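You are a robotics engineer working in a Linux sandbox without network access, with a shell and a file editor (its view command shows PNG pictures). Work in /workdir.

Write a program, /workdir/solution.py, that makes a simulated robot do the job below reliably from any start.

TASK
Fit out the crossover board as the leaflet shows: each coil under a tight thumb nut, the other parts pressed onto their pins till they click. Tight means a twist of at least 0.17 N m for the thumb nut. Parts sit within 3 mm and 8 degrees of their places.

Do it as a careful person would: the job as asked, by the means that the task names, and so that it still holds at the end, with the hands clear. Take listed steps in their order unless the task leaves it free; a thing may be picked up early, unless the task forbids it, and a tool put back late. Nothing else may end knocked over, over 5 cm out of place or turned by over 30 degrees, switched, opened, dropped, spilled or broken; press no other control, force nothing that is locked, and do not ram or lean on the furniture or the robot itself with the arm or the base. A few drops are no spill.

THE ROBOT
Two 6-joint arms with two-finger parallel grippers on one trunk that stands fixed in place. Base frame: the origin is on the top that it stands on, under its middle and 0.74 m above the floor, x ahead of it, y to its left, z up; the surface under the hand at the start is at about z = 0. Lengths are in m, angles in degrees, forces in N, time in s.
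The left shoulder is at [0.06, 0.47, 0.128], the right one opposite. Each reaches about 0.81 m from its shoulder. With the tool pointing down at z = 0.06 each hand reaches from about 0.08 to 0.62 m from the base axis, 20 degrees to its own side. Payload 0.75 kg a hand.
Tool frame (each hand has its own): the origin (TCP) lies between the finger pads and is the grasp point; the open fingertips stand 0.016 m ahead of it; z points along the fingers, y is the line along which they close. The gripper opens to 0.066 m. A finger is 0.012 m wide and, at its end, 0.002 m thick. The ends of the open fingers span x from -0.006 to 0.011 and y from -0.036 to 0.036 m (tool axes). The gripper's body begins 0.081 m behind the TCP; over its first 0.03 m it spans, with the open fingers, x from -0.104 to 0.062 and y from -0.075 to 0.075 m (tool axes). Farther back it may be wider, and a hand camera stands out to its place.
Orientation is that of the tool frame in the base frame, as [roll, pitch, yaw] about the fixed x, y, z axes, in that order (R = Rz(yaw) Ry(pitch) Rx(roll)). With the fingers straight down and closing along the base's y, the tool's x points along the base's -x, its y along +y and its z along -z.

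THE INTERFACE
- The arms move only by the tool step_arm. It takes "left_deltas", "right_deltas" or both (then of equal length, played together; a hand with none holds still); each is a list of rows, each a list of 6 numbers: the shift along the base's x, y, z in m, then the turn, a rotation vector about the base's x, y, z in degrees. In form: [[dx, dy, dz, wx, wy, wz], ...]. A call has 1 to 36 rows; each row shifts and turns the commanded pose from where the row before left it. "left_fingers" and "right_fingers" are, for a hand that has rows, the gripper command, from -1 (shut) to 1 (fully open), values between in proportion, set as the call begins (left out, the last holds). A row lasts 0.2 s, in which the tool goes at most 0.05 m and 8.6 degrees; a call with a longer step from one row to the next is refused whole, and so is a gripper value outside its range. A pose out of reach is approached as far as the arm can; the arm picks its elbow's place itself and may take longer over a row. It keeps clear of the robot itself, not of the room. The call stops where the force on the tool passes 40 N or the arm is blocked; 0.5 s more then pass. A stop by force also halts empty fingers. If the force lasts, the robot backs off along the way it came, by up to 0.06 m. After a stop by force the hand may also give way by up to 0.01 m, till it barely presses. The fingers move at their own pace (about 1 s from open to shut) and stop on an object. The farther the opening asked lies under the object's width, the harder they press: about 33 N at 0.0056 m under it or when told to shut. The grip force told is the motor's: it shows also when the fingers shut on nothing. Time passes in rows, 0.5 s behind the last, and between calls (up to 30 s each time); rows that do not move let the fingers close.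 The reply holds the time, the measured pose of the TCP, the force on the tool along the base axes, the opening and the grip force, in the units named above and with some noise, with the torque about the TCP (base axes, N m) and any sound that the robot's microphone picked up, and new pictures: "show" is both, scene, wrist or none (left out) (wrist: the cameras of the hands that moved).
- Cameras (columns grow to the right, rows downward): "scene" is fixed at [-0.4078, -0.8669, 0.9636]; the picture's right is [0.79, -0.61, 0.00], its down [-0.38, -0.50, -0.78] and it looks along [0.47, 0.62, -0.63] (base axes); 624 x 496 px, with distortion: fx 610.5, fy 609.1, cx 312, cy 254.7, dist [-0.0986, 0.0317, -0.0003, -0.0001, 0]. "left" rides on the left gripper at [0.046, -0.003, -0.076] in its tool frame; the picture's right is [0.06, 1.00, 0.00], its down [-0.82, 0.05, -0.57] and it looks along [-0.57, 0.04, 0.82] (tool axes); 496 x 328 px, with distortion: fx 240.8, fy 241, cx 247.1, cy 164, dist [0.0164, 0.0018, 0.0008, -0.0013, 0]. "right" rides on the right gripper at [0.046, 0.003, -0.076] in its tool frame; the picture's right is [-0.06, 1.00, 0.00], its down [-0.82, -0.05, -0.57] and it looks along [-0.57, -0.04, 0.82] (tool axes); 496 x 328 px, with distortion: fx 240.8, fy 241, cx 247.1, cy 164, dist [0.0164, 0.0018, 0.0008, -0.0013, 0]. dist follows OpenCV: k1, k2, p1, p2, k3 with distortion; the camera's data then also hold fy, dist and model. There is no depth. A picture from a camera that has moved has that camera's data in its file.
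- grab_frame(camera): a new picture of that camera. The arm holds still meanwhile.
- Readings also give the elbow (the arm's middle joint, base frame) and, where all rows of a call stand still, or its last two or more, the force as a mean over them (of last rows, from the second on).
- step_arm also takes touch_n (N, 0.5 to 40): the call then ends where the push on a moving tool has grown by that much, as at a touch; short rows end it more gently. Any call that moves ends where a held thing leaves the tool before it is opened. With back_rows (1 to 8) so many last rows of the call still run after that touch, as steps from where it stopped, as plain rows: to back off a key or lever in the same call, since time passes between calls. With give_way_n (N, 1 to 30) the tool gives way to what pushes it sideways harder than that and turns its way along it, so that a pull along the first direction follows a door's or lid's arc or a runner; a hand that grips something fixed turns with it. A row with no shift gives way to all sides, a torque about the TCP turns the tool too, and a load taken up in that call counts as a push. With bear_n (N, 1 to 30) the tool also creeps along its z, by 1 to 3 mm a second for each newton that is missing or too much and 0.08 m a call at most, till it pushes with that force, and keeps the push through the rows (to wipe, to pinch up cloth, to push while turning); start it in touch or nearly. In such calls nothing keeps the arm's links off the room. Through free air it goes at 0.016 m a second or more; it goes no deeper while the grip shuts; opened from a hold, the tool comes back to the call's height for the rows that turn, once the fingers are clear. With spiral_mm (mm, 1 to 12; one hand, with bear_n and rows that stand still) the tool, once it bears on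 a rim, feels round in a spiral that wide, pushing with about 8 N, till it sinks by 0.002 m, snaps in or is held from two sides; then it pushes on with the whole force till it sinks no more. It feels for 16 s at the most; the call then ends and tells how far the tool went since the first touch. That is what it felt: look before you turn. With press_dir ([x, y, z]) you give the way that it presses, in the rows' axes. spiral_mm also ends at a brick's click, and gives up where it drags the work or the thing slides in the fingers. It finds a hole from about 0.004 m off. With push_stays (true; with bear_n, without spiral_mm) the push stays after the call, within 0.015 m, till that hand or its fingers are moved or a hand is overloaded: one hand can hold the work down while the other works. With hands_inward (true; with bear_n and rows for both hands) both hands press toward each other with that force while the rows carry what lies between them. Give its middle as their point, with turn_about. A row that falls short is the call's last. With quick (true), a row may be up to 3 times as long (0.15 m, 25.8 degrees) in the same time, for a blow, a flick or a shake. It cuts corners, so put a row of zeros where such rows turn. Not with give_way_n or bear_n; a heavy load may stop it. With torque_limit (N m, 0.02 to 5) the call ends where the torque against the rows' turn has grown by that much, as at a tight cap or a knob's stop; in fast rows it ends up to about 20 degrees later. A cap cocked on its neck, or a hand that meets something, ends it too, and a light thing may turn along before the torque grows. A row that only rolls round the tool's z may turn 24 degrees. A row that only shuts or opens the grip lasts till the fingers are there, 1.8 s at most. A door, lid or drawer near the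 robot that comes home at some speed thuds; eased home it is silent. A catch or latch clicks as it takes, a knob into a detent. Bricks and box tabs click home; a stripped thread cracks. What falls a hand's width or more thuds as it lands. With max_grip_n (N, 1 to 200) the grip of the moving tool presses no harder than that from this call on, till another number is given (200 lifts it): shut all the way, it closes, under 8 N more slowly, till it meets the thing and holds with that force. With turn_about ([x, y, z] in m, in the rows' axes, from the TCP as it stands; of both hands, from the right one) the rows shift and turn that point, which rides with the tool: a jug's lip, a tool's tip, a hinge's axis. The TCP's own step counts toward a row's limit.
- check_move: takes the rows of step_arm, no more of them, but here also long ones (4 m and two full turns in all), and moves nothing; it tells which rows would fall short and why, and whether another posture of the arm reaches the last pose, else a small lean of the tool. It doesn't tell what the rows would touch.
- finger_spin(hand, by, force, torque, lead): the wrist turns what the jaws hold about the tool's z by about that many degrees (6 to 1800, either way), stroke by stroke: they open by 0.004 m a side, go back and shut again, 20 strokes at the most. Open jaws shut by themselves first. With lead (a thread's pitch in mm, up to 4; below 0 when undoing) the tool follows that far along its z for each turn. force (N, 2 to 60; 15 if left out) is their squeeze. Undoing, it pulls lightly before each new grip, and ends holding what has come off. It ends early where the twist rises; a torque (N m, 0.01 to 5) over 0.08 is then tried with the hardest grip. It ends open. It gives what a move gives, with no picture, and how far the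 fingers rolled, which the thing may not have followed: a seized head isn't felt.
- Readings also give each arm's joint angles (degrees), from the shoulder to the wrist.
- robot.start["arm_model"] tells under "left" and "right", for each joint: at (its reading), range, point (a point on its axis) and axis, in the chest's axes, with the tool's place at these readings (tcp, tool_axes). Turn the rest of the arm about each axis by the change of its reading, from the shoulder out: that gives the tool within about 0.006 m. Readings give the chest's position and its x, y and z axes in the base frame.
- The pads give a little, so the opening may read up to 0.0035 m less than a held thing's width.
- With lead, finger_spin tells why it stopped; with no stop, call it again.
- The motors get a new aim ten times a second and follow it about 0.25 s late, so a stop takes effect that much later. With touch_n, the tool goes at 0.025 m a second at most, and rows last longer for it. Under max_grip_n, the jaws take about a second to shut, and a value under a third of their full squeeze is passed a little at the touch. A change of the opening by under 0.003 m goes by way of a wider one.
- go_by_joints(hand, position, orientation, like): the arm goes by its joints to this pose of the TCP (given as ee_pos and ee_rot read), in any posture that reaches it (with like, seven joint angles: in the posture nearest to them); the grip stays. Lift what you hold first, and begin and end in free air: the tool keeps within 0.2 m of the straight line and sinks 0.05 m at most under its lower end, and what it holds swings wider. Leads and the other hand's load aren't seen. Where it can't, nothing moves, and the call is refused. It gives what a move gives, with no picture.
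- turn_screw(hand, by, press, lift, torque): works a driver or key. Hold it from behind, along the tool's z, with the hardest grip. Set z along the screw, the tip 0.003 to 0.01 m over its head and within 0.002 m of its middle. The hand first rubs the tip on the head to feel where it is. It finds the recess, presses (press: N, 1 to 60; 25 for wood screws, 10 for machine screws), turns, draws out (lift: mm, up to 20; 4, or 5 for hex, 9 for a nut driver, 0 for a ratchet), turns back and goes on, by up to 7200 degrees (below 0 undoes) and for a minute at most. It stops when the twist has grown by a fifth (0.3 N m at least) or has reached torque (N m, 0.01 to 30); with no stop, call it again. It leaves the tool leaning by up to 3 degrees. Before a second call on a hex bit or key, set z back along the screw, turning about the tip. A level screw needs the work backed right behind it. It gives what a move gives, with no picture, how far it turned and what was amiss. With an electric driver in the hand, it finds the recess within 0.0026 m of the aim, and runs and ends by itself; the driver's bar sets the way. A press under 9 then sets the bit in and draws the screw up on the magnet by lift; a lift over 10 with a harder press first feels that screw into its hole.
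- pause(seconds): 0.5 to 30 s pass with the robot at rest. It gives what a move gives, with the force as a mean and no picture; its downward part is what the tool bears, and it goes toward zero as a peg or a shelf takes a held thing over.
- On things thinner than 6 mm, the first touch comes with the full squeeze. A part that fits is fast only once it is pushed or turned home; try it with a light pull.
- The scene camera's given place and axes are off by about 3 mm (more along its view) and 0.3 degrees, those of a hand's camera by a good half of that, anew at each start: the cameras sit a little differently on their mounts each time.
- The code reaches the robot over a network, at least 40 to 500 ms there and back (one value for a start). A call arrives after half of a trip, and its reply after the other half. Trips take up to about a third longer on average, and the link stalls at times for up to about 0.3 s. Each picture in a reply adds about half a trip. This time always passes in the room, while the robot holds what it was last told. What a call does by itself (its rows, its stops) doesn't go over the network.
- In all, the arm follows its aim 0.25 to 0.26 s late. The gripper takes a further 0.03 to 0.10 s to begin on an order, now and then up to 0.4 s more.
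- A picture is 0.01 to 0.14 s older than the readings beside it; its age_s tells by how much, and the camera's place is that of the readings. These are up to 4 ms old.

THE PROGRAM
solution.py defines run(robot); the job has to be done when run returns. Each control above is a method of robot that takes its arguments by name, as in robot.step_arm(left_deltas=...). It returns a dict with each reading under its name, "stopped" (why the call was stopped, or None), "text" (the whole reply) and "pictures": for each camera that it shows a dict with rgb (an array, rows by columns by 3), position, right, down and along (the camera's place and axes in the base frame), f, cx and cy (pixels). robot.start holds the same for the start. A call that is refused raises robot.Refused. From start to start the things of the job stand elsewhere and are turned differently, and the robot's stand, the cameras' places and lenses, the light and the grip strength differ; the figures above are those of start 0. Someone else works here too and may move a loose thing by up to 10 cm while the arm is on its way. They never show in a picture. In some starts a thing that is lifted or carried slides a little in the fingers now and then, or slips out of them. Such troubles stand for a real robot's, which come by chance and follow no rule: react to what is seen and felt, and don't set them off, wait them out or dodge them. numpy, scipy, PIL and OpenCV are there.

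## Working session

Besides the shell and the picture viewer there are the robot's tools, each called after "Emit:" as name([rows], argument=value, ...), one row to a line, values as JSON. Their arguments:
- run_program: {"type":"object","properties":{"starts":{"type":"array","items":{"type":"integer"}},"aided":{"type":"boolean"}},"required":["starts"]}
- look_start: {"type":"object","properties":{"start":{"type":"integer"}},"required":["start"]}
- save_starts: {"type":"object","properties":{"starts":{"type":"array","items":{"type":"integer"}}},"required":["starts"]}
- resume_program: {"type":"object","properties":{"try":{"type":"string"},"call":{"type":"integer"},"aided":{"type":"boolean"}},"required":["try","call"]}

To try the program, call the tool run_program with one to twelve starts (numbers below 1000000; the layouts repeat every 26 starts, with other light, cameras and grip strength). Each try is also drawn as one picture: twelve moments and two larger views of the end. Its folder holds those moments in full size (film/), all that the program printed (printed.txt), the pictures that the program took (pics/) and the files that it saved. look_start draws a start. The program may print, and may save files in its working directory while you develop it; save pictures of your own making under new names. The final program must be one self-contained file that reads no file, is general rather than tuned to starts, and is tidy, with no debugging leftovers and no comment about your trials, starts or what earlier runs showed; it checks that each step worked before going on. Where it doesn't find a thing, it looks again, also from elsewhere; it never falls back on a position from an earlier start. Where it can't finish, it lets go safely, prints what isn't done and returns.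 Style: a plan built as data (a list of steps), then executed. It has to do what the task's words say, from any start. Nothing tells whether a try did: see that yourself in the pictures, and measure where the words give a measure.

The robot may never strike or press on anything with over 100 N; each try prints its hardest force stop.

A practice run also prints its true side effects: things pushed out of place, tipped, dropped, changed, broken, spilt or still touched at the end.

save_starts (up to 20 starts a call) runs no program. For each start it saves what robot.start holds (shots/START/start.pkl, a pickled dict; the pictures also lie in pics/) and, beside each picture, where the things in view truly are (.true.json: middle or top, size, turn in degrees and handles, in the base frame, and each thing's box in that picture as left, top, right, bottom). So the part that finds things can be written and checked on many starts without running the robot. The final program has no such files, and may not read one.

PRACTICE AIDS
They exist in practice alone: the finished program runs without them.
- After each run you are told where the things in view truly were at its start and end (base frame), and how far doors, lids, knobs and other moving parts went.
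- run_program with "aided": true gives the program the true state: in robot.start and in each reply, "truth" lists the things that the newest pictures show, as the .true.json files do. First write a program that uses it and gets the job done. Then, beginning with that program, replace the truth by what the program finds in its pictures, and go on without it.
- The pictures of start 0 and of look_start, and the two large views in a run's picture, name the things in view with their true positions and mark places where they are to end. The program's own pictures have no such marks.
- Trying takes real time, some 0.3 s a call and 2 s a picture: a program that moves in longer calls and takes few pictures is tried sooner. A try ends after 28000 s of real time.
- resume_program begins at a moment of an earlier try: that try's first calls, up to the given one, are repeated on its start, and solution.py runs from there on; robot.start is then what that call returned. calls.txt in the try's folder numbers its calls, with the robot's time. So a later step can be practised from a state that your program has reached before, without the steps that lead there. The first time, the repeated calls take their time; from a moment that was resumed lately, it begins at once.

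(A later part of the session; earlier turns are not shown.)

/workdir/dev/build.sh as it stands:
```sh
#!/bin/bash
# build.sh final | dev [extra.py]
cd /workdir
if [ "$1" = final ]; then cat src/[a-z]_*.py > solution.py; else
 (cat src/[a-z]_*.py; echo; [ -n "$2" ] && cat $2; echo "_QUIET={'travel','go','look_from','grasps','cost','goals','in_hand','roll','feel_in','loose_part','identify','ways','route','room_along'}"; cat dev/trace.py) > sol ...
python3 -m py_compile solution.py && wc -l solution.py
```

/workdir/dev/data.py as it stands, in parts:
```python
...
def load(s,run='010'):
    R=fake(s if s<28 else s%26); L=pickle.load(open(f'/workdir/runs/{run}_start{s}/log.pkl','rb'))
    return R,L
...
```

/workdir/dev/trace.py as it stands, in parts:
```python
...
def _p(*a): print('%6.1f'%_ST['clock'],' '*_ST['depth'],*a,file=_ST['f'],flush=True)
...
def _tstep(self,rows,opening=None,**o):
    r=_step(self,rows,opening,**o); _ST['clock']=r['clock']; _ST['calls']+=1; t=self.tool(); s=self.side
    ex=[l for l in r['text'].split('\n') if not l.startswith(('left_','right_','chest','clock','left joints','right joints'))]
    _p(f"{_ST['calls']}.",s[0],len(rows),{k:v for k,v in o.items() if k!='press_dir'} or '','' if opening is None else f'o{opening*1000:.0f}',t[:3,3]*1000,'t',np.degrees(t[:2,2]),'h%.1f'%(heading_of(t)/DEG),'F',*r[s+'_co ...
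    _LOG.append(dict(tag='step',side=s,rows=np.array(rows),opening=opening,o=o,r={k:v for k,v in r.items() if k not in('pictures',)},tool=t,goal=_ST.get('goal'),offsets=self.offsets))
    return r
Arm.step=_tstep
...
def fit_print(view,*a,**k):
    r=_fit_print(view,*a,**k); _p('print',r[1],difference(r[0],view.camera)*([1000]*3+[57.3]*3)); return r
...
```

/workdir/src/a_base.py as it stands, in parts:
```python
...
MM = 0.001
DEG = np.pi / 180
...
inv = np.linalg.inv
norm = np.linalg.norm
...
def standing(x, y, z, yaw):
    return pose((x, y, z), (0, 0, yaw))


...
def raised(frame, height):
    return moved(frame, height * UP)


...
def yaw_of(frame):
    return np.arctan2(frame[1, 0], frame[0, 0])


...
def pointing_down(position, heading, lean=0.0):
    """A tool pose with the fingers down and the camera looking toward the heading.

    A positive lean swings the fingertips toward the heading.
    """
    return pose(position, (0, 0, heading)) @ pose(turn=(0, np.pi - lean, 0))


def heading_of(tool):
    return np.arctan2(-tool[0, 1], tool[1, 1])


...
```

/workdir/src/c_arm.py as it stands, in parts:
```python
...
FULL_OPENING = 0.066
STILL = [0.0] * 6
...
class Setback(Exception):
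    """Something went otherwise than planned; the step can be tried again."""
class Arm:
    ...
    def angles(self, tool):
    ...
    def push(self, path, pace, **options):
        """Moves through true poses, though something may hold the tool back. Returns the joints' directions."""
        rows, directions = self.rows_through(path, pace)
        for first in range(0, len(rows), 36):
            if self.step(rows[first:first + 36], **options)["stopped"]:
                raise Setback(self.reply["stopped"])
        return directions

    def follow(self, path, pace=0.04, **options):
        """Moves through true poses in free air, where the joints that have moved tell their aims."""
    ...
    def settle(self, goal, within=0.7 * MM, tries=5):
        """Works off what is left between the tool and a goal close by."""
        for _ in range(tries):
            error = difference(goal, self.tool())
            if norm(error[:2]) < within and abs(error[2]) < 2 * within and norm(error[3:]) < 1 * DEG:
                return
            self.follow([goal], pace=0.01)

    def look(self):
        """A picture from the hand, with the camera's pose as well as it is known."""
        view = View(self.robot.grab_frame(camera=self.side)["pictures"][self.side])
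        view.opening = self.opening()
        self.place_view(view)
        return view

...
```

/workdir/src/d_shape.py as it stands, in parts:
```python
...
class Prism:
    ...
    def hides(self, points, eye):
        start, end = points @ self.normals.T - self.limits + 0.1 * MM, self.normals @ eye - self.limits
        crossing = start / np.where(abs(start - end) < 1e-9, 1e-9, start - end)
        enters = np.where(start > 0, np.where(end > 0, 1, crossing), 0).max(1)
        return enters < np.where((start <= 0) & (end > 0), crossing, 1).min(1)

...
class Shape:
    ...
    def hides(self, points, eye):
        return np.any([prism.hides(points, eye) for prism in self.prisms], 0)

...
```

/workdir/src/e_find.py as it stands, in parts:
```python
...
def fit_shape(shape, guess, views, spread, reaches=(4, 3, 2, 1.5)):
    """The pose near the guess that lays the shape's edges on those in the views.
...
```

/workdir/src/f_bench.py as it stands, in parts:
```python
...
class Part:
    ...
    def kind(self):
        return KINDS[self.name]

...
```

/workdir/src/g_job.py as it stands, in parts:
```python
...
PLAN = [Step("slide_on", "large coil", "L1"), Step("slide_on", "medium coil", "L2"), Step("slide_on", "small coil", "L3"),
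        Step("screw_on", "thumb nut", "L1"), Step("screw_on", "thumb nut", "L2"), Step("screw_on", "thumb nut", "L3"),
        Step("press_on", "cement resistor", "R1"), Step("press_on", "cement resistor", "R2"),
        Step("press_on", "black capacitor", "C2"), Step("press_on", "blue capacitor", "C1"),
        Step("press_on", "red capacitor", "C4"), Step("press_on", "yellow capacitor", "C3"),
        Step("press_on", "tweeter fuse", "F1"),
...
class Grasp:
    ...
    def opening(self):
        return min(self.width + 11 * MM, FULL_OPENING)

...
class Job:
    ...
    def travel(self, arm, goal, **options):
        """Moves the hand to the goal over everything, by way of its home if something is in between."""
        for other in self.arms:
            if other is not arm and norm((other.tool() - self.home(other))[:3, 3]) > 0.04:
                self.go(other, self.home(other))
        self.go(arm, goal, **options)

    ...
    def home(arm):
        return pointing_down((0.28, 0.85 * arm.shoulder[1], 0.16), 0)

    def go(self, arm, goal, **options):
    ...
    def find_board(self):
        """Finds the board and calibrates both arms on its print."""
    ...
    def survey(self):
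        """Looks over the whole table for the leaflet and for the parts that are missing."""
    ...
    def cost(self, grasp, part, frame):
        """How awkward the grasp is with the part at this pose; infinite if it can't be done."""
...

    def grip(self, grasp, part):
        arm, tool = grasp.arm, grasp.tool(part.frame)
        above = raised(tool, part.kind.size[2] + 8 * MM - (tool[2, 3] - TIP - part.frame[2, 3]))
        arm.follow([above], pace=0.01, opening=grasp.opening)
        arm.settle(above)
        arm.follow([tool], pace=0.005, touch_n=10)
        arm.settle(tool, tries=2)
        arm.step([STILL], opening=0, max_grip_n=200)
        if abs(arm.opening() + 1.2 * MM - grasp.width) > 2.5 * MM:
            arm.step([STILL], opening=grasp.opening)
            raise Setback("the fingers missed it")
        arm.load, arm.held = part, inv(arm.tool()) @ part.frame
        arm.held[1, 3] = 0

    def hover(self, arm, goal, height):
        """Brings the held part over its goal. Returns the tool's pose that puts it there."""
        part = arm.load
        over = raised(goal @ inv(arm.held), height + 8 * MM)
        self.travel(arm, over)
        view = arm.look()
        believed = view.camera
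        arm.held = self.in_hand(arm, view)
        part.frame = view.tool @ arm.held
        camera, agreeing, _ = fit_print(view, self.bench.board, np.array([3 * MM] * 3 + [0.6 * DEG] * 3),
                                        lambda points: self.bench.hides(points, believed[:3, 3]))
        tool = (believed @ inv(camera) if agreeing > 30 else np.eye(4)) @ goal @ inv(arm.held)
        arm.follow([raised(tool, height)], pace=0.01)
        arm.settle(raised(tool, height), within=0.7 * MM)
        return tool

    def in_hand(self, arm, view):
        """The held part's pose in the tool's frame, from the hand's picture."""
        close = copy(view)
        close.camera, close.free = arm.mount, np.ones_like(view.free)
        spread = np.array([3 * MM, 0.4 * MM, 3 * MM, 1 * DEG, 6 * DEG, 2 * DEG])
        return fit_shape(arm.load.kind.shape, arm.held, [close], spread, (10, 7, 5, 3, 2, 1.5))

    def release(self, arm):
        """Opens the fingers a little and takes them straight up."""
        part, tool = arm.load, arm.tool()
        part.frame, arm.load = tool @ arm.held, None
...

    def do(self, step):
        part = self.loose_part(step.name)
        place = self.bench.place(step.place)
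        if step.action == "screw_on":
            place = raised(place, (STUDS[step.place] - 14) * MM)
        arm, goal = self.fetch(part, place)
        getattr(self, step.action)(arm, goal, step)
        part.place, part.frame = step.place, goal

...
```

```bash
cd /workdir; python3 - <<'E'
import pickle,numpy as np
np.set_printoptions(suppress=True,precision=1,linewidth=160)
L,CK=pickle.load(open('/workdir/runs/013_start3/log.pkl','rb'))
for lo,hi in((0,.35),(.35,.48),(.48,.7)):
    E=np.array([e for s,r,e in L if lo<r<hi]); print(lo,hi,len(E))
    for k in range(7): print('  mean',E[:,k].mean(0),'xy rms %.2f max %.2f'%(np.sqrt((E[:,k,:2]**2).sum(1).mean()),np.hypot(*E[:,k,:2].T).max()),'z rms %.2f max %.2f'%(E[:,k,2].std(),abs(E[:,k,2]).max()),'ang %.2f'%np.linalg.norm(E[:,k,3:],axis=1).max())
print(CK[0][3].keys())
E
head -8 runs/013_start3/out.txt | cut -c1-400; awk '{print $1,$2,$3,($0~/short|near/)?"X":"ok"}' runs/013_start3/out.txt | paste - - - - - -
```

```text
0 0.35 15
  mean [ 0.3 -0.  -0.3  0.  -0.1  0.1] xy rms 1.62 max 3.40 z rms 0.75 max 1.40 ang 0.76
  mean [ 0.  -0.2  0.3 -0.1 -0.  -0. ] xy rms 1.12 max 2.00 z rms 0.83 max 1.90 ang 0.72
  mean [ 0.3  0.1  0.1  0.  -0.1  0. ] xy rms 1.15 max 1.84 z rms 0.68 max 1.20 ang 0.75
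  mean [-0.1  0.  -0.1  0.1  0.1 -0. ] xy rms 0.95 max 1.61 z rms 0.47 max 1.10 ang 0.43
  mean [-0.1  0.2  0.2  0.  -0.  -0. ] xy rms 0.84 max 1.48 z rms 0.47 max 1.00 ang 0.67
  mean [-0.2 -0.3 -0.2  0.  -0.   0. ] xy rms 0.90 max 2.00 z rms 0.31 max 0.90 ang 0.84
  mean [ 0.  -0.2 -0.3 -0.1  0.   0. ] xy rms 0.74 max 1.22 z rms 0.79 max 1.50 ang 0.60
0.35 0.48 28
  mean [-0.1  0.3  0.1 -0.   0.  -0.1] xy rms 1.80 max 5.56 z rms 0.88 max 2.20 ang 0.78
  mean [-0.1  0.3  0.1  0.1 -0.  -0. ] xy rms 1.42 max 2.29 z rms 0.54 max 1.40 ang 0.54
  mean [ 0.1  0.   0.1  0.  -0.1  0. ] xy rms 1.35 max 3.40 z rms 1.00 max 4.10 ang 0.78
  mean [-0.2  0.  -0.1 -0.   0.  -0. ] xy rms 0.97 max 2.09 z rms 0.75 max 1.80 ang 0.56
  mean [ 0.1  0.2  0.1  0.  -0.  -0. ] xy rms 1.02 max 1.82 z rms 0.68 max 1.80 ang 0.55
  mean [ 0.  -0.   0.3  0.  -0.   0. ] xy rms 1.06 max 2.34 z rms 0.70 max 2.10 ang 0.48
  mean [-0.2 -0.1 -0.4 -0.   0.1  0.1] xy rms 1.08 max 2.45 z rms 0.84 max 2.30 ang 0.55
0.48 0.7 5
  mean [ 1.6 -0.6  0.2 -0.2 -0.  -0. ] xy rms 2.78 max 5.42 z rms 1.59 max 2.60 ang 0.50
  mean [-0.7 -0.1  1.2 -0.1 -0.  -0. ] xy rms 1.92 max 3.85 z rms 2.74 max 6.50 ang 0.38
  mean [ 0.   0.4 -0.6  0.2 -0.1  0.1] xy rms 1.51 max 2.11 z rms 1.68 max 3.50 ang 0.52
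  mean [ 0.4  0.3  0.8  0.  -0.1 -0. ] xy rms 0.72 max 1.09 z rms 0.80 max 1.70 ang 0.34
  mean [-0.5  0.3 -1.1  0.   0.2 -0.1] xy rms 1.66 max 3.01 z rms 2.30 max 5.10 ang 0.58
  mean [ 0.2  0.   0.9 -0.1 -0.2 -0. ] xy rms 0.88 max 1.12 z rms 1.61 max 3.60 ang 0.46
  mean [-0.2 -0.4  0.4 -0.   0.   0.2] xy rms 1.19 max 1.84 z rms 2.15 max 3.50 ang 0.42
dict_keys(['stopped', 'text', 'every row is in reach', 'pictures'])
0 0 0.2 [-40.  -91.9 137.4   0.   44.5   0. ] 26 every row is in reach
0 0 0.18 [-40.  -96.  141.1   0.   44.9  -0. ] 22 every row is in reach
0 0 0.16 [ -40.  -100.4  144.6    0.    45.8   -0. ] 19 every row is in reach
0 0 0.14 [ -40.  -105.3  147.9    0.    47.3    0. ] 15 every row is in reach
0 0 0.12 [ -40.  -110.8  151.1    0.    49.7   -0. ] 12 left hand would fall short: row 2 (row 2: the arm would meet the robot's body; short by 0.02 m and 0.0 degrees; no clear posture reaches the last pose from here; it does with the tool turned by [-3.0, 30.0, 0.0] degrees about the base axes)
0 0 0.1 [ -40.  -117.2  154.1    0.    53.    -0. ] 9 left hand would fall short: row 2 (row 2: the arm would meet the robot's body; short by 0.041 m and 0.0 degrees; no clear posture reaches the last pose from here)
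0 45 0.2 [-40.  -91.9 137.4   0.   44.5 -45. ] 26 every row is in reach
0 45 0.18 [-40.  -96.  141.1   0.   44.9 -45. ] 22 every row is in reach
0 0 0.2 ok	0 0 0.18 ok	0 0 0.16 ok	0 0 0.14 ok	0 0 0.12 X	0 0 0.1 X
0 45 0.2 ok	0 45 0.18 ok	0 45 0.16 X	0 45 0.14 X	0 45 0.12 X	0 45 0.1 X
0 90 0.2 ok	0 90 0.18 ok	0 90 0.16 X	0 90 0.14 X	0 90 0.12 X	0 90 0.1 X
0 135 0.2 ok	0 135 0.18 ok	0 135 0.16 X	0 135 0.14 X	0 135 0.12 X	0 135 0.1 X
0 170 0.2 ok	0 170 0.18 ok	0 170 0.16 ok	0 170 0.14 X	0 170 0.12 X	0 170 0.1 X
-15 0 0.2 ok	-15 0 0.18 ok	-15 0 0.16 ok	-15 0 0.14 ok	-15 0 0.12 X	-15 0 0.1 X
-15 45 0.2 ok	-15 45 0.18 ok	-15 45 0.16 X	-15 45 0.14 X	-15 45 0.12 X	-15 45 0.1 X
-15 90 0.2 ok	-15 90 0.18 ok	-15 90 0.16 X	-15 90 0.14 X	-15 90 0.12 X	-15 90 0.1 X
-15 135 0.2 ok	-15 135 0.18 ok	-15 135 0.16 ok	-15 135 0.14 X	-15 135 0.12 X	-15 135 0.1 X
-15 170 0.2 ok	-15 170 0.18 ok	-15 170 0.16 ok	-15 170 0.14 ok	-15 170 0.12 X	-15 170 0.1 X
-30 0 0.2 ok	-30 0 0.18 ok	-30 0 0.16 ok	-30 0 0.14 ok	-30 0 0.12 ok	-30 0 0.1 X
-30 45 0.2 ok	-30 45 0.18 ok	-30 45 0.16 ok	-30 45 0.14 X	-30 45 0.12 X	-30 45 0.1 X
-30 90 0.2 ok	-30 90 0.18 ok	-30 90 0.16 ok	-30 90 0.14 X	-30 90 0.12 X	-30 90 0.1 X
-30 135 0.2 ok	-30 135 0.18 ok	-30 135 0.16 ok	-30 135 0.14 ok	-30 135 0.12 X	-30 135 0.1 X
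-30 170 0.2 ok	-30 170 0.18 ok	-30 170 0.16 ok	-30 170 0.14 ok	-30 170 0.12 ok	-30 170 0.1 X
```

```bash
cd /workdir; python3 - <<'E'
s=open('src/g_job.py').read()
a=s.index("    def grip(self, grasp, part):"); b=s.index("    def do(self, step):")
s=s[:a]+'''    def grip(self, grasp, part):
        arm, tool = grasp.arm, grasp.tool(part.frame)
        above = raised(tool, part.kind.size[2] + 8 * MM - (tool[2, 3] - TIP - part.frame[2, 3]))
        arm.follow([above], pace=0.01, opening=grasp.opening)
        arm.settle(above, within=1.2 * MM)
        if self.lower(arm, tool) > 4 * MM:
            raise Setback("the fingers met something on their way down")
        arm.settle(tool, within=1.0 * MM, tries=3)
        arm.step([STILL], opening=0, max_grip_n=200)
        if abs(arm.opening() + 1.2 * MM - grasp.width) > 2.5 * MM:
            arm.step([STILL], opening=grasp.opening)
            raise Setback("the fingers missed it")
        arm.load, arm.held = part, inv(arm.tool()) @ part.frame
        arm.held[1, 3] = 0

    def hover(self, arm, goal, height):
        """Brings the held part over its goal. Returns the tool's pose that puts it there."""
        part = arm.load
        over = raised(goal @ inv(arm.held), height + 12 * MM)
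        self.travel(arm, over)
        view = arm.look()
        believed = view.camera
        self.in_hand(arm, view)
        part.frame = view.tool @ arm.held
        camera, agreeing, _ = fit_print(view, self.bench.board, np.array([3 * MM] * 3 + [0.6 * DEG] * 3),
                                        lambda points: self.bench.hides(points, believed[:3, 3]))
        tool = (believed @ inv(camera) if agreeing > 30 else np.eye(4)) @ goal @ inv(arm.held)
        arm.follow([raised(tool, height)], pace=0.006)
        arm.settle(raised(tool, height))
        return tool

    def in_hand(self, arm, view):
        """The held part's pose in the tool's frame, from the hand's picture."""
        close = copy(view)
        close.camera, close.free = arm.mount, np.ones_like(view.free)
        spread = np.array([3 * MM, 0.4 * MM, 3 * MM, 1 * DEG, 6 * DEG, 2 * DEG])
        return fit_shape(arm.load.kind.shape, arm.held, [close], spread, (10, 7, 5, 3, 2, 1.5))

    def release(self, arm):
        """Opens the fingers a little and takes them straight up."""
        part, tool = arm.load, arm.tool()
        part.frame, arm.load = tool @ arm.held, None
        arm.push([tool], 0.005, opening=min(arm.opening() + 11 * MM, FULL_OPENING))
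        arm.follow([raised(tool, part.kind.size[2] + 0.03)], pace=0.012)

    def lower(self, arm, tool, beyond=0.0):
        """Goes down to a pose, or a little beyond. Returns how far above the pose the tool has stayed."""
        arm.push([raised(tool, -beyond)], 0.005)
        return arm.tool()[2, 3] - tool[2, 3]

    def set_down(self, arm, goal):
        part = arm.load
        self.lower(arm, self.hover(arm, goal, 8 * MM), 3 * MM)
        self.release(arm)
        part.frame = standing(*part.frame[:2, 3], goal[2, 3], yaw_of(part.frame))

    def feel_in(self, arm, force):
        return arm.step([STILL] * 2, bear_n=force, spiral_mm=3, press_dir=[0, 0, -1])

    # The three kinds of step.

    def slide_on(self, arm, goal, step):
        tool = self.hover(arm, goal, (STUDS[step.place] + 4) * MM)
        if self.lower(arm, raised(tool, (STUDS[step.place] - 7) * MM)) > 3.5 * MM:
            self.feel_in(arm, 8)
        if self.lower(arm, tool, 2 * MM) > 5 * MM:
            raise Setback("it did not go onto its stud")
        self.release(arm)

    def screw_on(self, arm, goal, step):
        pass

    def roll(self, arm, angle, pace=20 * DEG, **options):
        turn = angle - arm.angles(arm.aim)[5]
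        count = int(abs(turn) / pace) + 1
        return arm.step([np.r_[0, 0, 0, arm.aim[:3, 2] * turn / count]] * count, **options)

    def press_on(self, arm, goal, step):
        part = arm.load
        for attempt in range(4):
            tool = self.hover(arm, goal, 10 * MM)
            if "snap" in self.feel_in(arm, 25)["text"]:
                self.release(arm)
                return
            arm.follow([raised(arm.tool(), 0.03)], pace=0.01)
            if part.kind.period == np.pi / 2:
                grasp = Grasp(arm, arm.held, arm.opening(), 0)
                goal = min((goal @ standing(0, 0, 0, yaw) for yaw in (-np.pi / 2, np.pi / 2)),
                           key=lambda frame: self.cost(grasp, part, frame))
        raise Setback("it did not click")

'''+s[b:]
open('src/g_job.py','w').write(s)
s=open('dev/trace.py').read()
s=s.replace("ex=[l for l in r['text'].split('\\n') if not l.startswith(('left_','right_','chest','clock','left joints','right joints'))]","ex=[l for l in r['text'].split('\\n') if not l.startswith(('left_','right_','chest','clock','left joints','right joints','stopped in','stops so far'))]")
s=s.replace("r['stopped'] or '',ex or '')","(r['stopped'] or '').replace('stopped in ','')[:75],ex or '')")
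s=s.replace("offsets=self.offsets))\n    return r","offsets=self.offsets,aim=self.aim))\n    return r")
open('dev/trace.py','w').write(s)
E
cat > dev/x4.py <<'E'
def nut_truth(arm,tag):
    v=arm.look(); t=arm.tool()
    for k in _ST.get('last') or []:
        if k['name'].startswith('thumb') and norm(np.array(k['centre'][:2])-t[:2,3])<0.02: _p('TRUTH',tag,k['centre'],k['yaw'])
def screw_on(self, arm, goal, step):
    tool = self.hover(arm, goal, 18 * MM)
    if self.lower(arm, raised(tool, 7*MM)) > 3.5 * MM:
        self.feel_in(arm, 6)
    self.lower(arm, raised(tool,1*MM))
    width = arm.opening(); nut_truth(arm,'start')
    for stroke in range(14):
        reply = self.roll(arm, 160 * DEG, torque_limit=0.1)
        nut_truth(arm,stroke)
        if reply["stopped"]:
            arm.push([arm.tool()],0.005)
            for k in range(12):
                if arm.angles(arm.aim)[5]>170*DEG: break
                r=self.roll(arm,arm.angles(arm.aim)[5]+2*DEG,1*DEG,max_grip_n=200)
                if abs(r[arm.side+'_wrist_torque'][2])>0.3: break
            nut_truth(arm,'tight')
            break
        arm.step([STILL], opening=width + 10 * MM)
        here=pointing_down(tool[:3,3]*(1,1,1),heading_of(arm.tool()))
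        arm.follow([here],0.005)
        self.roll(arm, -160 * DEG)
        arm.step([STILL], opening=0,max_grip_n=10)
    self.release(arm)
Job.screw_on=screw_on
def run(robot):
    job = Job(robot)
    job.find_board()
    job.survey()
    for step in [PLAN[i] for i in (1,4)]:
        job.do(step)
    for arm in job.arms:
        job.go(arm, job.home(arm))
E
dev/build.sh dev dev/x4.py; python3 -c "
import json;print(json.load(open('/workdir/shots/0/pics/000_scene.true.json'))[:4] if 1 else 0)" 2>&1 | cut -c1-900; ls shots/0 shots/0/pics
```

```text
1336 solution.py
Traceback (most recent call last):
  File "<string>", line 2, in <module>
    import json;print(json.load(open('/workdir/shots/0/pics/000_scene.true.json'))[:4] if 1 else 0)
                      ~~~~~~~~~~~~~~~~~~~~~~~~~~~~~~~~~~~~~~~~~~~~~~~~~~~~~~~~~~~~^^^^
KeyError: slice(None, 4, None)
shots/0:
pics
start.pkl

shots/0/pics:
000_left.json
000_left.png
000_left.true.json
000_right.json
000_right.png
000_right.true.json
000_scene.json
000_scene.png
000_scene.true.json
```

```bash
cd /workdir; python3 - <<'E'
import pickle
L=pickle.load(open('/workdir/runs/010_start0/log.pkl','rb'))
for e in L:
    if e.get('truth'): print(e['truth'][:2]); break
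import json;d=json.load(open('/workdir/shots/0/pics/000_scene.true.json'));print(d.keys())
for t in d[list(d)[-1]]: print(t)
E
```

```text
[{'name': 'large coil', 'centre': [0.478, 0.372, 0.014], 'size': [0.052, 0.052, 0.028], 'yaw': 171.0, 'tilt': 0, 'foot_top_z': [0.0, 0.028]}, {'name': 'small coil', 'centre': [0.273, 0.169, 0.008], 'size': [0.03, 0.03, 0.016], 'yaw': 30.0, 'tilt': 0, 'foot_top_z': [0.0, 0.016]}]
dict_keys(['time_s', 'things'])
{'name': 'large coil', 'centre': [0.478, 0.372, 0.014], 'size': [0.052, 0.052, 0.028], 'yaw': 171.0, 'tilt': 0, 'foot_top_z': [0.0, 0.028], 'box': [288, 170, 306, 187]}
{'name': 'small coil', 'centre': [0.273, 0.169, 0.008], 'size': [0.03, 0.03, 0.016], 'yaw': 30.0, 'tilt': 0, 'foot_top_z': [0.0, 0.016], 'box': [274, 233, 285, 245]}
{'name': 'thumb nut', 'centre': [0.322, 0.127, 0.007], 'size': [0.025, 0.025, 0.013], 'yaw': -179.0, 'tilt': 0, 'foot_top_z': [0.0, 0.013], 'box': [299, 236, 309, 244]}
{'name': 'thumb nut', 'centre': [0.329, 0.231, 0.007], 'size': [0.025, 0.025, 0.013], 'yaw': 107.0, 'tilt': 0, 'foot_top_z': [0.0, 0.013], 'box': [278, 216, 287, 225]}
{'name': 'thumb nut', 'centre': [0.136, 0.042, 0.007], 'size': [0.025, 0.025, 0.013], 'yaw': 28.0, 'tilt': 0, 'foot_top_z': [0.0, 0.013], 'box': [257, 283, 268, 292]}
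{'name': 'blue capacitor', 'centre': [0.089, -0.007, 0.024], 'size': [0.028, 0.028, 0.048], 'yaw': -176.0, 'tilt': 0, 'foot_top_z': [0.0, 0.048], 'box': [248, 291, 266, 316]}
{'name': 'black capacitor', 'centre': [0.232, -0.358, 0.018], 'size': [0.022, 0.022, 0.036], 'yaw': -144.0, 'tilt': 0, 'foot_top_z': [0.0, 0.036], 'box': [410, 361, 418, 382]}
{'name': 'yellow capacitor', 'centre': [0.145, -0.325, 0.014], 'size': [0.034, 0.018, 0.028], 'yaw': -70.0, 'tilt': 0, 'foot_top_z': [0.0, 0.028], 'box': [359, 372, 378, 391]}
{'name': 'red capacitor', 'centre': [0.465, -0.268, 0.012], 'size': [0.026, 0.014, 0.023], 'yaw': -37.0, 'tilt': 0, 'foot_top_z': [0.0, 0.023], 'box': [450, 295, 464, 306]}
{'name': 'tweeter fuse', 'centre': [0.397, -0.231, 0.012], 'size': [0.02, 0.013, 0.024], 'yaw': -123.0, 'tilt': 0, 'foot_top_z': [0.0, 0.024], 'box': [421, 297, 429, 311]}
{'name': 'cement resistor', 'centre': [0.445, -0.361, 0.017], 'size': [0.022, 0.013, 0.034], 'yaw': 56.0, 'tilt': 0, 'foot_top_z': [0.0, 0.034], 'box': [478, 316, 489, 335]}
{'name': 'cement resistor', 'centre': [0.192, -0.251, 0.017], 'size': [0.022, 0.013, 0.034], 'yaw': -136.0, 'tilt': 0, 'foot_top_z': [0.0, 0.034], 'box': [359, 339, 367, 358]}
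{'name': 'terminal strip', 'centre': [0.103, -0.072, 0.01], 'size': [0.038, 0.016, 0.02], 'yaw': 128.0, 'tilt': 0, 'foot_top_z': [0.0, 0.02], 'box': [268, 313, 287, 328]}
{'name': 'terminal strip', 'centre': [0.303, -0.299, 0.01], 'size': [0.038, 0.016, 0.02], 'yaw': -91.0, 'tilt': 0, 'foot_top_z': [0.0, 0.02], 'box': [414, 334, 426, 351]}
{'name': 'leaflet', 'centre': [0.542, -0.012, 0.133], 'size': [0.42, 0.193, 0.265], 'yaw': -90.0, 'tilt': 0, 'foot_top_z': [0.0, 0.265], 'box': [325, 111, 500, 296]}
```

Emit:
run_program(starts=[1,5,7], aided=true)

```text
start 1: the program ran to its end; ended at 329 s after 164 calls; force stops 0; side effects: none; picture: runs/014_start1/film.png
truly, at the start (base frame, m): large coil middle [0.453, 0.388, 0.014], turned -175.0 degrees; medium coil middle [0.343, 0.29, 0.011], turned -58.0 degrees; small coil middle [0.212, 0.214, 0.008], turned 153.0 degrees; thumb nut middle [0.387, 0.215, 0.007], turned -163.0 degrees; thumb nut middle [0.452, 0.02, 0.007], turned 47.0 degrees; thumb nut middle [0.474, 0.288, 0.007], turned 55.0 degrees; blue capacitor middle [0.306, -0.231, 0.024], turned -38.0 degrees; black capacitor middle [0.136, -0.145, 0.018], turned -92.0 degrees; yellow capacitor middle [0.382, -0.274, 0.014], turned -72.0 degrees; red capacitor middle [0.364, -0.321, 0.012], turned 165.0 degrees; tweeter fuse middle [0.462, -0.193, 0.012], turned -30.0 degrees; cement resistor middle [0.451, -0.246, 0.017], turned -18.0 degrees; cement resistor middle [0.319, -0.334, 0.017], turned 75.0 degrees; terminal strip middle [0.447, -0.085, 0.01], turned 96.0 degrees; terminal strip middle [0.385, -0.4, 0.01], turned 134.0 degrees; leaflet middle [0.59, -0.075, 0.133], turned -91.0 degrees
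truly, at the end (base frame, m): large coil middle [0.453, 0.388, 0.014], turned -175.0 degrees; medium coil middle [0.362, 0.033, 0.033], turned -3.0 degrees; small coil middle [0.212, 0.214, 0.008], turned 153.0 degrees; thumb nut middle [0.387, 0.215, 0.007], turned -163.0 degrees; thumb nut middle [0.452, 0.02, 0.007], turned 47.0 degrees; thumb nut middle [0.362, 0.032, 0.051], turned 18.0 degrees; blue capacitor middle [0.306, -0.231, 0.024], turned -38.0 degrees; black capacitor middle [0.136, -0.145, 0.018], turned -92.0 degrees; yellow capacitor middle [0.382, -0.274, 0.014], turned -72.0 degrees; red capacitor middle [0.364, -0.321, 0.012], turned 165.0 degrees; tweeter fuse middle [0.462, -0.193, 0.012], turned -30.0 degrees; cement resistor middle [0.451, -0.246, 0.017], turned -18.0 degrees; cement resistor middle [0.319, -0.334, 0.017], turned 75.0 degrees; terminal strip middle [0.447, -0.085, 0.01], turned 96.0 degrees; terminal strip middle [0.385, -0.4, 0.01], turned 134.0 degrees; screw block middle [0.24, 0.815, 0.009], turned -90.0 degrees

start 5: the program ran to its end; ended at 189 s after 75 calls; force stops 0; side effects: none; picture: runs/014_start5/film.png
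truly, at the start (base frame, m): large coil middle [0.168, 0.107, 0.014], turned -6.0 degrees; medium coil middle [0.469, 0.35, 0.011], turned 17.0 degrees; small coil middle [0.536, 0.321, 0.008], turned 151.0 degrees; thumb nut middle [0.464, 0.121, 0.007], turned -86.0 degrees; thumb nut middle [0.441, 0.214, 0.007], turned -157.0 degrees; thumb nut middle [0.412, 0.448, 0.007], turned 96.0 degrees; blue capacitor middle [0.111, -0.093, 0.024], turned 18.0 degrees; black capacitor middle [0.157, -0.057, 0.018], turned 72.0 degrees; yellow capacitor middle [0.426, -0.284, 0.014], turned 15.0 degrees; red capacitor middle [0.254, -0.382, 0.012], turned 154.0 degrees; tweeter fuse middle [0.31, -0.476, 0.012], turned -160.0 degrees; cement resistor middle [0.143, -0.349, 0.017], turned -151.0 degrees; cement resistor middle [0.291, -0.234, 0.017], turned -99.0 degrees; terminal strip middle [0.174, -0.108, 0.01], turned -81.0 degrees; terminal strip middle [0.461, -0.17, 0.01], turned 170.0 degrees; leaflet middle [0.623, 0.001, 0.133], turned -90.0 degrees
truly, at the end (base frame, m): large coil middle [0.168, 0.107, 0.014], turned -6.0 degrees; medium coil middle [0.529, 0.407, 0.011], turned 17.0 degrees; small coil middle [0.536, 0.321, 0.008], turned 151.0 degrees; thumb nut middle [0.464, 0.121, 0.007], turned -86.0 degrees; thumb nut middle [0.441, 0.214, 0.007], turned -157.0 degrees; thumb nut middle [0.412, 0.448, 0.007], turned 96.0 degrees; blue capacitor middle [0.111, -0.093, 0.024], turned 18.0 degrees; black capacitor middle [0.157, -0.057, 0.018], turned 72.0 degrees; yellow capacitor middle [0.426, -0.284, 0.014], turned 15.0 degrees; red capacitor middle [0.254, -0.382, 0.012], turned 154.0 degrees; tweeter fuse middle [0.31, -0.476, 0.012],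 turned -160.0 degrees; cement resistor middle [0.143, -0.349, 0.017], turned -151.0 degrees; cement resistor middle [0.291, -0.234, 0.017], turned -99.0 degrees; terminal strip middle [0.174, -0.108, 0.01], turned -81.0 degrees; terminal strip middle [0.461, -0.17, 0.01], turned 170.0 degrees; leaflet middle [0.623, 0.001, 0.133], turned -90.0 degrees
270, in g
    try: r=f(self,*a,**k)
           ~^^^^^^^^^^^^^
  File "solution.py", line 1063, in fetch
    if not self.inspect(grasp, part):
           ~~~~~~~~~~~~^^^^^^^^^^^^^
  File "solution.py", line 1270, in g
    try: r=f(self,*a,**k)
           ~^^^^^^^^^^^^^
  File "solution.py", line 1080, in inspect
    raise Setback("it was no longer there")
<run_path>.Setback: it was no longer there

start 7: the program ran to its end; ended at 195 s after 92 calls; force stops 0; side effects: none; picture: runs/014_start7/film.png
truly, at the start (base frame, m): large coil middle [0.132, -0.058, 0.014], turned 51.0 degrees; medium coil middle [0.135, 0.301, 0.011], turned -145.0 degrees; small coil middle [0.28, 0.358, 0.008], turned -59.0 degrees; thumb nut middle [0.333, 0.213, 0.007], turned 178.0 degrees; thumb nut middle [0.478, 0.241, 0.007], turned -133.0 degrees; thumb nut middle [0.198, 0.454, 0.007], turned -94.0 degrees; blue capacitor middle [0.477, -0.134, 0.024], turned -144.0 degrees; black capacitor middle [0.184, -0.204, 0.018], turned 111.0 degrees; yellow capacitor middle [0.322, -0.249, 0.014], turned 65.0 degrees; red capacitor middle [0.47, 0.025, 0.012], turned 115.0 degrees; tweeter fuse middle [0.333, -0.301, 0.012], turned 27.0 degrees; cement resistor middle [0.235, -0.186, 0.017], turned 154.0 degrees; cement resistor middle [0.484, -0.299, 0.017], turned 123.0 degrees; terminal strip middle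 [0.151, -0.141, 0.01], turned -101.0 degrees; terminal strip middle [0.072, -0.206, 0.01], turned -37.0 degrees; leaflet middle [0.62, -0.077, 0.133], turned -87.0 degrees
truly, at the end (base frame, m): large coil middle [0.132, -0.058, 0.014], turned 51.0 degrees; medium coil middle [0.362, 0.031, 0.033], turned -141.0 degrees; small coil middle [0.28, 0.358, 0.008], turned -59.0 degrees; thumb nut middle [0.333, 0.213, 0.007], turned 178.0 degrees; thumb nut middle [0.467, 0.231, 0.013], turned 141.0 degrees; thumb nut middle [0.198, 0.454, 0.007], turned -94.0 degrees; blue capacitor middle [0.477, -0.134, 0.024], turned -144.0 degrees; yellow capacitor middle [0.322, -0.249, 0.014], turned 65.0 degrees; red capacitor middle [0.47, 0.025, 0.012], turned 115.0 degrees; tweeter fuse middle [0.333, -0.301, 0.012], turned 27.0 degrees; cement resistor middle [0.484, -0.299, 0.017], turned 123.0 degrees; terminal strip middle [0.072, -0.206, 0.01], turned -37.0 degrees; leaflet middle [0.62, -0.077, 0.133], turned -87.0 degrees
, in go
    arm.follow([start, *path, goal], **options)
    ~~~~~~~~~~^^^^^^^^^^^^^^^^^^^^^^^^^^^^^^^^^
  File "solution.py", line 468, in follow
    directions = self.push(path, pace, **options)
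  File "solution.py", line 462, in push
    raise Setback(self.reply["stopped"])
<run_path>.Setback: stopped in row 8 (left hand): the held thing left the tool; the commanded pose is now the measured one
```

```bash
cd /workdir; cat > dev/sh.sh <<'E'
#!/bin/bash
# sh.sh RUN START from-pattern [n]
sed -n "/$3/,\$p" /workdir/runs/$1_start$2/out.txt | sed 's/  */ /g; s/ tilt \[[-0. ]*\]//g' | grep -v -E '> (fetch|choose|inspect|hover|lower|slide_on|screw_on|press_on)|< (fetch|inspect|hover)' | cut -c1-${5:-165} | head -${4:-60}
E
chmod +x dev/sh.sh; dev/sh.sh 014 1 "> do" 130
```

```text
 119.2 > do Step(action='slide_on', name='medium coil', place='L2')
 119.2 < choose (G(left w40 c0.0), [359.4 33.1 22. ] yaw -30.0, True)
 146.6 66. l 15 o66 [339.2 292.6 79.9] t [ 0. -0.1] h-37.1 F 1.3 -1.3 4.2 Tz -0.07 w65.9 0.0 
 146.6 67. look 30
 146.6 find_at 1.00 [340.4 292.3 0. ] yaw 6.5 moved [ 0.5 -0.2 -0.4]
 146.6 > grip G(left w40 c0.0) medium coil@[340.4 292.3 0. ] yaw 6.5
 148.7 68. l 6 o51 [340.5 293.3 46.4] t [-0.1 0.3] h-33.9 F -1.8 1.0 1.6 Tz -0.02 w51.0 0.0 
 148.7 settle [-0.1 -1. 0.7 -0.3 -0.1 0.3] -> [-0.1 -1. 0.7 -0.3 -0.1 0.3] 0
 150.7 69. l 7 [342. 292.1 23.9] t [0.2 0.2] h-33.0 F 0.0 -0.3 4.8 Tz -0.1 w51.0 0.1 
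 150.7 < lower 0.0008
 151.9 70. l 3 [341.8 291.6 23.9] t [ 0.2 -0. ] h-33.1 F 5.4 -3.8 -2.0 Tz -0.02 w51.0 0.1 
 153.1 71. l 3 [340.4 291.8 22.2] t [ 0.1 -0.1] h-33.7 F 7.2 -4.9 -2.1 Tz 0.03 w51.0 0.1 
 153.1 settle [-1.6 0.2 -0.8 -0.2 0.2 -0.5] -> [0. 0.5 0.8 0.1 0.1 0.1] 2
 154.6 72. l 1 {'max_grip_n': 200} o0 [340.1 292.6 22.3] t [ 0.1 -0.1] h-33.9 F 8.9 -4.8 -0.7 Tz 0.05 w38.6 32.7 
 158.3 73. l 15 [357.4 32.6 94. ] t [-0.2 -0.2] h-70.7 F 0.3 -0.3 2.9 Tz 0.02 w38.6 32.9 
 158.3 74. look 31
 158.3 in_hand [-4.1 0.1 25.7] change [-3.7 0.1 3.4 -0.2 -4.8 -0.5]
 158.3 print 179 [-0.5 -0.3 0.2 -0.1 0. 0. ]
 160.0 75. l 4 [362. 36.1 83. ] t [0.2 0.4] h-70.1 F -2.5 3.0 1.2 Tz 0.01 w38.6 32.8 
 161.2 76. l 3 [359.3 34.2 82.2] t [-0.3 -0. ] h-70.3 F 5.2 -5.7 -5.0 Tz 0.01 w38.6 32.4 
 162.4 77. l 3 [360.5 32.8 85. ] t [ 0. -0.4] h-70.3 F 2.2 -3.0 -6.0 Tz 0.01 w38.6 33.5 
 163.6 78. l 3 [359.5 34.7 84.8] t [ 0.2 -0.1] h-70.4 F 12.3 -17.4 -1.6 Tz -0.02 w38.6 32.8 
 164.9 79. l 3 [359.6 33.7 85.7] t [0.1 0. ] h-70.4 F -8.7 14.1 -3.3 Tz -0.01 w38.6 32.8 
 166.1 80. l 3 [360.1 33.4 85.1] t [ 0.1 -0.2] h-70.2 F -0.7 -0.3 2.0 Tz -0.04 w38.6 32.9 
 166.1 settle [-2.3 -2.1 1.1 -0.4 0.1 -0.2] -> [-0.4 0.5 -1.1 0.1 0. -0.1] 5
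 167.7 81. l 5 [359.9 34. 72.9] t [ 0.2 -0.4] h-70.2 F 0.2 -1.7 3.3 Tz 0.04 w38.6 32.4 
 167.7 < lower -0.0001
 170.1 82. l 9 [360.4 33.7 44.5] t [ 0.3 -0.4] h-70.4 F 4.4 -5.2 11.5 Tz -0.07 w38.6 32.6 
 170.1 < lower 0.0005
 170.1 > release left
 171.3 83. l 3 o50 [360.9 34.1 43.7] t [ 0.4 -0.4] h-70.3 F 2.4 -3.5 2.1 Tz 0.03 w49.7 0.0 
 173.3 84. l 7 [361.6 33.4 97.8] t [ 0.8 -1. ] h-70.4 F 1.6 -1.4 -7.1 Tz -0.01 w49.7 0.3 
 173.3 > do Step(action='screw_on', name='thumb nut', place='L2')
 173.3 < choose (G(left w25 c0.0), [359.4 33.1 44. ] yaw -30.0, True)
 177.3 85. l 13 o66 [470.6 291.3 69.3] t [-0.3 0. ] h-16.5 F 1.5 0.3 4.3 Tz -0.03 w65.8 0.0 
 177.3 86. look 32
 177.3 find_at 1.00 [471.1 289.6 0.7] yaw 3.4 moved [ 0.4 -0.7 -0. ]
 177.3 > grip G(left w25 c0.0) thumb nut@[471.1 289.6 0.7] yaw 3.4
 179.3 87. l 6 o36 [470.5 288.4 39.4] t [-0.3 0.1] h-16.9 F 0.7 -1.4 4.4 Tz -0.01 w35.7 0.1 
 180.5 88. l 3 [471. 289.4 38. ] t [ 0.5 -0.1] h-17.0 F 11.9 -5.2 -2.9 Tz 0.02 w35.7 0.1 
 180.5 settle [ 0.6 1.2 -0.7 -0.1 -0.3 0.3] -> [0.1 0.1 0.7 0.1 0.5 0.3] 1
 182.3 89. l 6 [470.8 288.3 22.7] t [ 0.1 -0.4] h-16.3 F 1.9 -1.5 4.2 Tz -0.06 w35.7 0.1 
 182.3 < lower 0.0021
 183.5 90. l 3 [472.6 289.3 23. ] t [ 0.5 -0.1] h-16.8 F -8.7 4.3 1.3 Tz 0.05 w35.7 0.1 
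 184.7 91. l 3 [471. 288.9 20.7] t [-0.1 -0.2] h-16.6 F 0.3 -0.3 2.1 Tz -0.06 w35.7 0.0 
 184.7 settle [ 0.3 1.2 -2.1 0.4 0.1 -0.4] -> [ 0.1 0.6 -0. 0.2 -0.1 -0.1] 2
 185.7 92. l 1 {'max_grip_n': 200} o0 [470. 289.3 19.9] t [-0.4 -0. ] h-16.1 F -1.2 1.0 3.1 Tz 0.02 w23.1 33.4 
 189.2 93. l 14 [356.7 33.2 92.2] t [-0.5 0.5] h-49.5 F 1.4 -2.3 3.4 Tz -0.01 w23.1 32.6 
 189.2 94. look 33
 189.2 in_hand [-5.9 0.2 23.5] change [-4.8 0.2 4.3 0.1 -9. -0. ]
 189.2 print 178 [ 0.2 -0.3 0.1 -0.1 0.1 -0. ]
 190.9 95. l 4 [361. 35. 81.3] t [-0.3 0.2] h-49.4 F 0.8 -1.6 3.1 Tz 0.04 w23.4 33.2 
 192.1 96. l 3 [358.2 34. 79.2] t [-0.1 0.6] h-49.5 F 11.2 -16.1 0.7 Tz 0.02 w23.4 32.7 
 193.3 97. l 3 [357.6 33.2 83.4] t [-0.1 0.1] h-49.4 F 7.7 -11.4 -1.1 Tz 0.01 w23.4 33.1 
 194.5 98. l 3 [358.2 34.6 80.9] t [-0.3 0.3] h-49.4 F -1.2 0.8 2.8 Tz 0.01 w23.4 32.5 
 194.5 settle [-2.2 -0.7 -0.1 0.1 -0.1 -0. ] -> [ 0.6 -0.4 0.3 0. -0. -0. ] 3
 196.1 99. l 5 [358.4 33.9 70.5] t [-0.2 0.2] h-49.4 F 1.7 -3.1 7.6 Tz 0.02 w23.4 33.2 
 196.1 < lower 0.0003
 197.5 100. l 4 [358.5 33.9 70.4] t [-0.1 0.1] h-49.5 F 1.6 -3.1 15.5 Tz 0.0 w23.4 32.9 
 197.5 < lower 0.0062
 197.5 101. look 34
 197.5 TRUTH start [0.362, 0.032, 0.056] 22.0
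 200.6 102. l 9 {'torque_limit': 0.1} [360.8 32. 69.5] t [ 0.2 -0.8] h143.8 F 0.8 -2.0 7.5 Tz 0.0 w23.4 32.8 
 200.6 103. look 35
 200.6 TRUTH 0 [0.362, 0.032, 0.056] -144.0
 202.2 104. l 1 o33 [361. 31.5 69.5] t [ 0.2 -1. ] h143.6 F 4.1 -6.2 1.4 Tz -0.03 w32.9 0.1 
 203.6 105. l 4 [359.3 34.8 61.7] t [0. 0.] h143.5 F -2.1 2.6 4.5 Tz -0.01 w32.9 0.0 
 207.4 106. l 16 [357.1 32.7 61.5] t [-0.2 0.1] h102.6 F -2.5 2.3 4.0 Tz -0.01 w33.1 0.1 
 209.2 107. l 1 {'max_grip_n': 10} o0 [359.3 34.2 61.5] t [-0.1 0.1] h103.2 F -0.4 0.3 3.6 Tz 0.02 w24.5 7.7 
 215.8 108. l 16 {'torque_limit': 0.1} [359.2 32.9 61.7] t [ 0.1 -0. ] h144.0 F 3.4 -5.1 5.2 Tz 0.04 w23.7 8.9 
 215.8 109. look 36
 215.8 TRUTH 1 [0.362, 0.032, 0.055] -80.0
 217.4 110. l 1 o33 [359.7 32.6 61.3] t [ 0.2 -0.2] h143.8 F 4.8 -7.2 2.7 Tz 0.01 w34.0 0.0 
 218.7 111. l 3 [358.4 35.1 63.2] t [-0. 0.2] h143.4 F 5.9 -9.4 -3.4 Tz 0.02 w34.0 0.0 
 222.7 112. l 17 [358.2 34.7 66.8] t [-0.1 0.1] h102.8 F 6.9 -9.9 -1.0 Tz -0.02 w34.0 0.0 
 224.1 113. l 1 {'max_grip_n': 10} o0 [358.9 34.9 66.4] t [-0.1 0. ] h103.4 F 7.7 -11.3 0.7 Tz 0.02 w24.3 8.5 
 230.3 114. l 16 {'torque_limit': 0.1} [358.7 33.3 69.3] t [ 0.5 -0.5] h143.5 F 9.2 -16.3 3.4 Tz -0.02 w23.6 9.2 
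 230.3 115. look 37
 230.3 TRUTH 2 [0.362, 0.032, 0.054] -21.0
 231.5 116. l 1 o33 [358.9 34.3 68.5] t [ 0.4 -0.4] h143.4 F 7.2 -10.5 0.4 Tz -0.02 w33.9 0.1 
 232.9 117. l 4 [358.9 33.3 63.8] t [-0. -0.2] h143.1 F -7.7 10.4 0.7 Tz -0.02 w33.9 0.0 
 236.9 118. l 17 [359.6 29.9 61.6] t [-0.2 -0.5] h102.7 F 6.8 -9.2 4.2 Tz -0.07 w33.9 0.1 
 238.3 119. l 1 {'max_grip_n': 10} o0 [360.2 30.8 61.6] t [-0.2 -0.5] h103.3 F 2.7 -3.2 0.2 Tz -0.01 w24.1 9.1 
 245.4 120. l 16 {'torque_limit': 0.1} [361.2 31.8 61.3] t [ 0. -0.5] h144.1 F -1.0 2.0 0.2 Tz 0.06 w23.7 9.5 
 245.4 121. look 38
 245.4 TRUTH 3 [0.362, 0.032, 0.053] 12.0
 246.8 122. l 1 o33 [359.5 30.2 61.5] t [-0.1 -0.5] h143.5 F -1.3 0.6 0.9 Tz 0.02 w33.7 0.1 
 248.0 123. l 3 [359.9 34.3 63.1] t [-0. -0.2] h143.6 F 9.8 -14.7 -1.8 Tz 0.05 w33.7 0.0 
 251.8 124. l 16 [359.9 36. 63.8] t [-0.1 0.1] h103.4 F 4.5 -7.3 -2.9 Tz 0.01 w33.7 0.0 
 253.2 125. l 1 {'max_grip_n': 10} o0 [358.8 35.9 63.9] t [-0.2 0.2] h103.6 F 6.5 -9.2 -0.6 Tz 0.0 w24.3 9.0 
 259.8 126. l 16 {'torque_limit': 0.1} [358.2 33.5 67.3] t [ 0.2 -0.4] h144.0 F 10.6 -15.1 0.9 Tz 0.04 w23.6 9.0 
 259.8 127. look 39
 259.8 TRUTH 4 [0.362, 0.032, 0.053] 70.0
 261.0 128. l 1 o33 [359.4 35.7 65.5] t [ 0.2 -0.2] h143.5 F 9.1 -13.5 -0.3 Tz 0.02 w33.9 0.0 
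 262.1 129. l 3 [358.4 35. 63.7] t [ 0.1 -0. ] h143.5 F -8.8 12.0 -0.7 Tz 0.01 w33.9 0.1 
 265.9 130. l 16 [358.6 32.5 63.5] t [-0.1 0.1] h102.9 F -6.9 8.8 -1.2 Tz 0.01 w33.9 0.1 
 267.4 131. l 1 {'max_grip_n': 10} o0 [359.4 33. 63.6] t [-0.1 0. ] h103.5 F -3.4 3.9 1.1 Tz 0.0 w24.2 7.5 
 272.2 132. l 17 {'torque_limit': 0.1} [359.1 32.9 62.9] t [-0. 0.2] h143.7 F -3.7 5.6 0.6 Tz 0.03 w24.2 8.0 
 272.2 133. look 40
 272.2 TRUTH 5 [0.362, 0.032, 0.052] 111.0
 273.3 134. l 1 o33 [359.2 33.2 63. ] t [-0.1 0.2] h143.5 F -6.0 9.5 -1.2 Tz 0.05 w33.2 0.1 
 274.5 135. l 3 [359.9 33.1 62.9] t [0.1 0.1] h143.5 F 9.7 -14.8 -1.5 Tz 0.05 w33.2 0.1 
 278.5 136. l 17 [359.6 34.8 63.7] t [-0.4 -0. ] h103.1 F 5.5 -7.5 -1.5 Tz -0.01 w33.2 0.1 
 280.1 137. l 1 {'max_grip_n': 10} o0 [359.1 34.4 63.6] t [-0.4 -0.2] h103.6 F 5.9 -9.3 0.2 Tz -0.06 w24.2 8.4 
 285.7 138. l 17 {'torque_limit': 0.1} [359.3 33. 65.3] t [ 0.1 -0.4] h144.0 F 4.9 -8.6 -3.4 Tz -0.02 w23.7 8.7 
 285.7 139. look 41
 285.7 TRUTH 6 [0.362, 0.032, 0.051] 159.0
 286.9 140. l 1 o33 [360.3 33.8 65.4] t [ 0.1 -0.4] h143.9 F 4.7 -5.7 -1.7 Tz 0.02 w33.6 0.0 
 288.1 141. l 3 [358.8 35.3 62.7] t [-0.3 -0. ] h143.9 F 0.9 -1.1 3.4 Tz -0.03 w33.6 0.0 
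 291.9 142. l 16 [354.8 32.7 61.4] t [-0.2 0.2] h102.6 F -0.8 -0.7 3.4 Tz -0.02 w33.6 0.0 
 293.5 143. l 1 {'max_grip_n': 10} o0 [358.7 35.4 61.2] t [-0.1 0.2] h103.6 F 0.5 -1.5 3.8 Tz 0.02 w23.6 9.0 
 298.8 144. l 16 {'torque_limit': 0.1} [371.5 41.7 61.6] t [0.5 0. ] h-143.9 F -3.4 8.8 -1.8 Tz -0.02 w15.3 3.3 row 14 (left hand): the torque grew by the amount ask
 298.8 145. look 42
 298.8 TRUTH 7 [0.362, 0.032, 0.051] 18.0
 300.2 146. l 3 [374.3 43.6 61.8] t [0.6 0.1] h-143.4 F -3.9 7.4 -3.1 Tz -0.02 w0.3 9.9 
 301.4 147. l 3 {'max_grip_n': 200} [374.7 43. 61.8] t [ 0.7 -0.2] h-145.2 F 7.7 -9.7 1.4 Tz 0.0 w0.3 9.9 
 302.6 148. l 3 {'max_grip_n': 200} [374.7 43. 61.9] t [ 0.7 -0.2] h-147.2 F 2.8 -0.7 -1.7 Tz 0.02 w0.3 10.7 
 303.8 149. l 3 {'max_grip_n': 200} [374.8 43. 62. ] t [ 0.7 -0.1] h-149.2 F 3.0 -1.1 -0.2 Tz 0.01 w0.3 9.9 
 305.0 150. l 3 {'max_grip_n': 200} [374.9 43. 62.2] t [ 0.7 -0.1] h-151.2 F 3.4 -0.7 -1.8 Tz 0.0 w0.3 10.1 
 306.2 151. l 3 {'max_grip_n': 200} [375. 43.1 62.3] t [ 0.7 -0.2] h-153.1 F 1.2 0.6 -1.9 Tz 0.04 w0.3 9.8 
 307.4 152. l 3 {'max_grip_n': 200} [374.8 43.1 62.2] t [ 0.7 -0.2] h-155.1 F 2.5 -1.8 -1.4 Tz 0.03 w0.3 10.0 
 308.6 153. l 3 {'max_grip_n': 200} [374.9 43.1 62.3] t [ 0.7 -0.2] h-157.1 F 1.9 -1.4 -1.4 Tz 0.06 w0.3 9.5 
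 309.8 154. l 3 {'max_grip_n': 200} [375. 43.1 62.4] t [ 0.5 -0.3] h-159.0 F 2.2 -0.7 -2.3 Tz 0.03 w0.3 9.9 
 311.0 155. l 3 {'max_grip_n': 200} [375.2 43.1 62.5] t [ 0.5 -0.4] h-161.1 F 3.0 -2.5 -0.4 Tz 0.02 w0.3 9.6 
 312.2 156. l 3 {'max_grip_n': 200} [375.3 43.1 62.6] t [ 0.5 -0.4] h-163.0 F 3.2 -1.7 -0.5 Tz 0.04 w0.3 10.2 
 313.4 157. l 3 {'max_grip_n': 200} [375.6 43. 62.9] t [ 0.6 -0.5] h-164.9 F 8.6 -8.9 1.6 Tz 0.04 w0.3 10.2 
 314.6 158. l 3 {'max_grip_n': 200} [375. 43.9 63.3] t [ 0.5 -0.2] h-167.4 F 3.3 -0.6 -0.4 Tz 0.01 w0.3 10.1 
 314.6 159. look 43
 314.6 TRUTH tight [0.362, 0.032, 0.051] 18.0
 314.6 > release left
```

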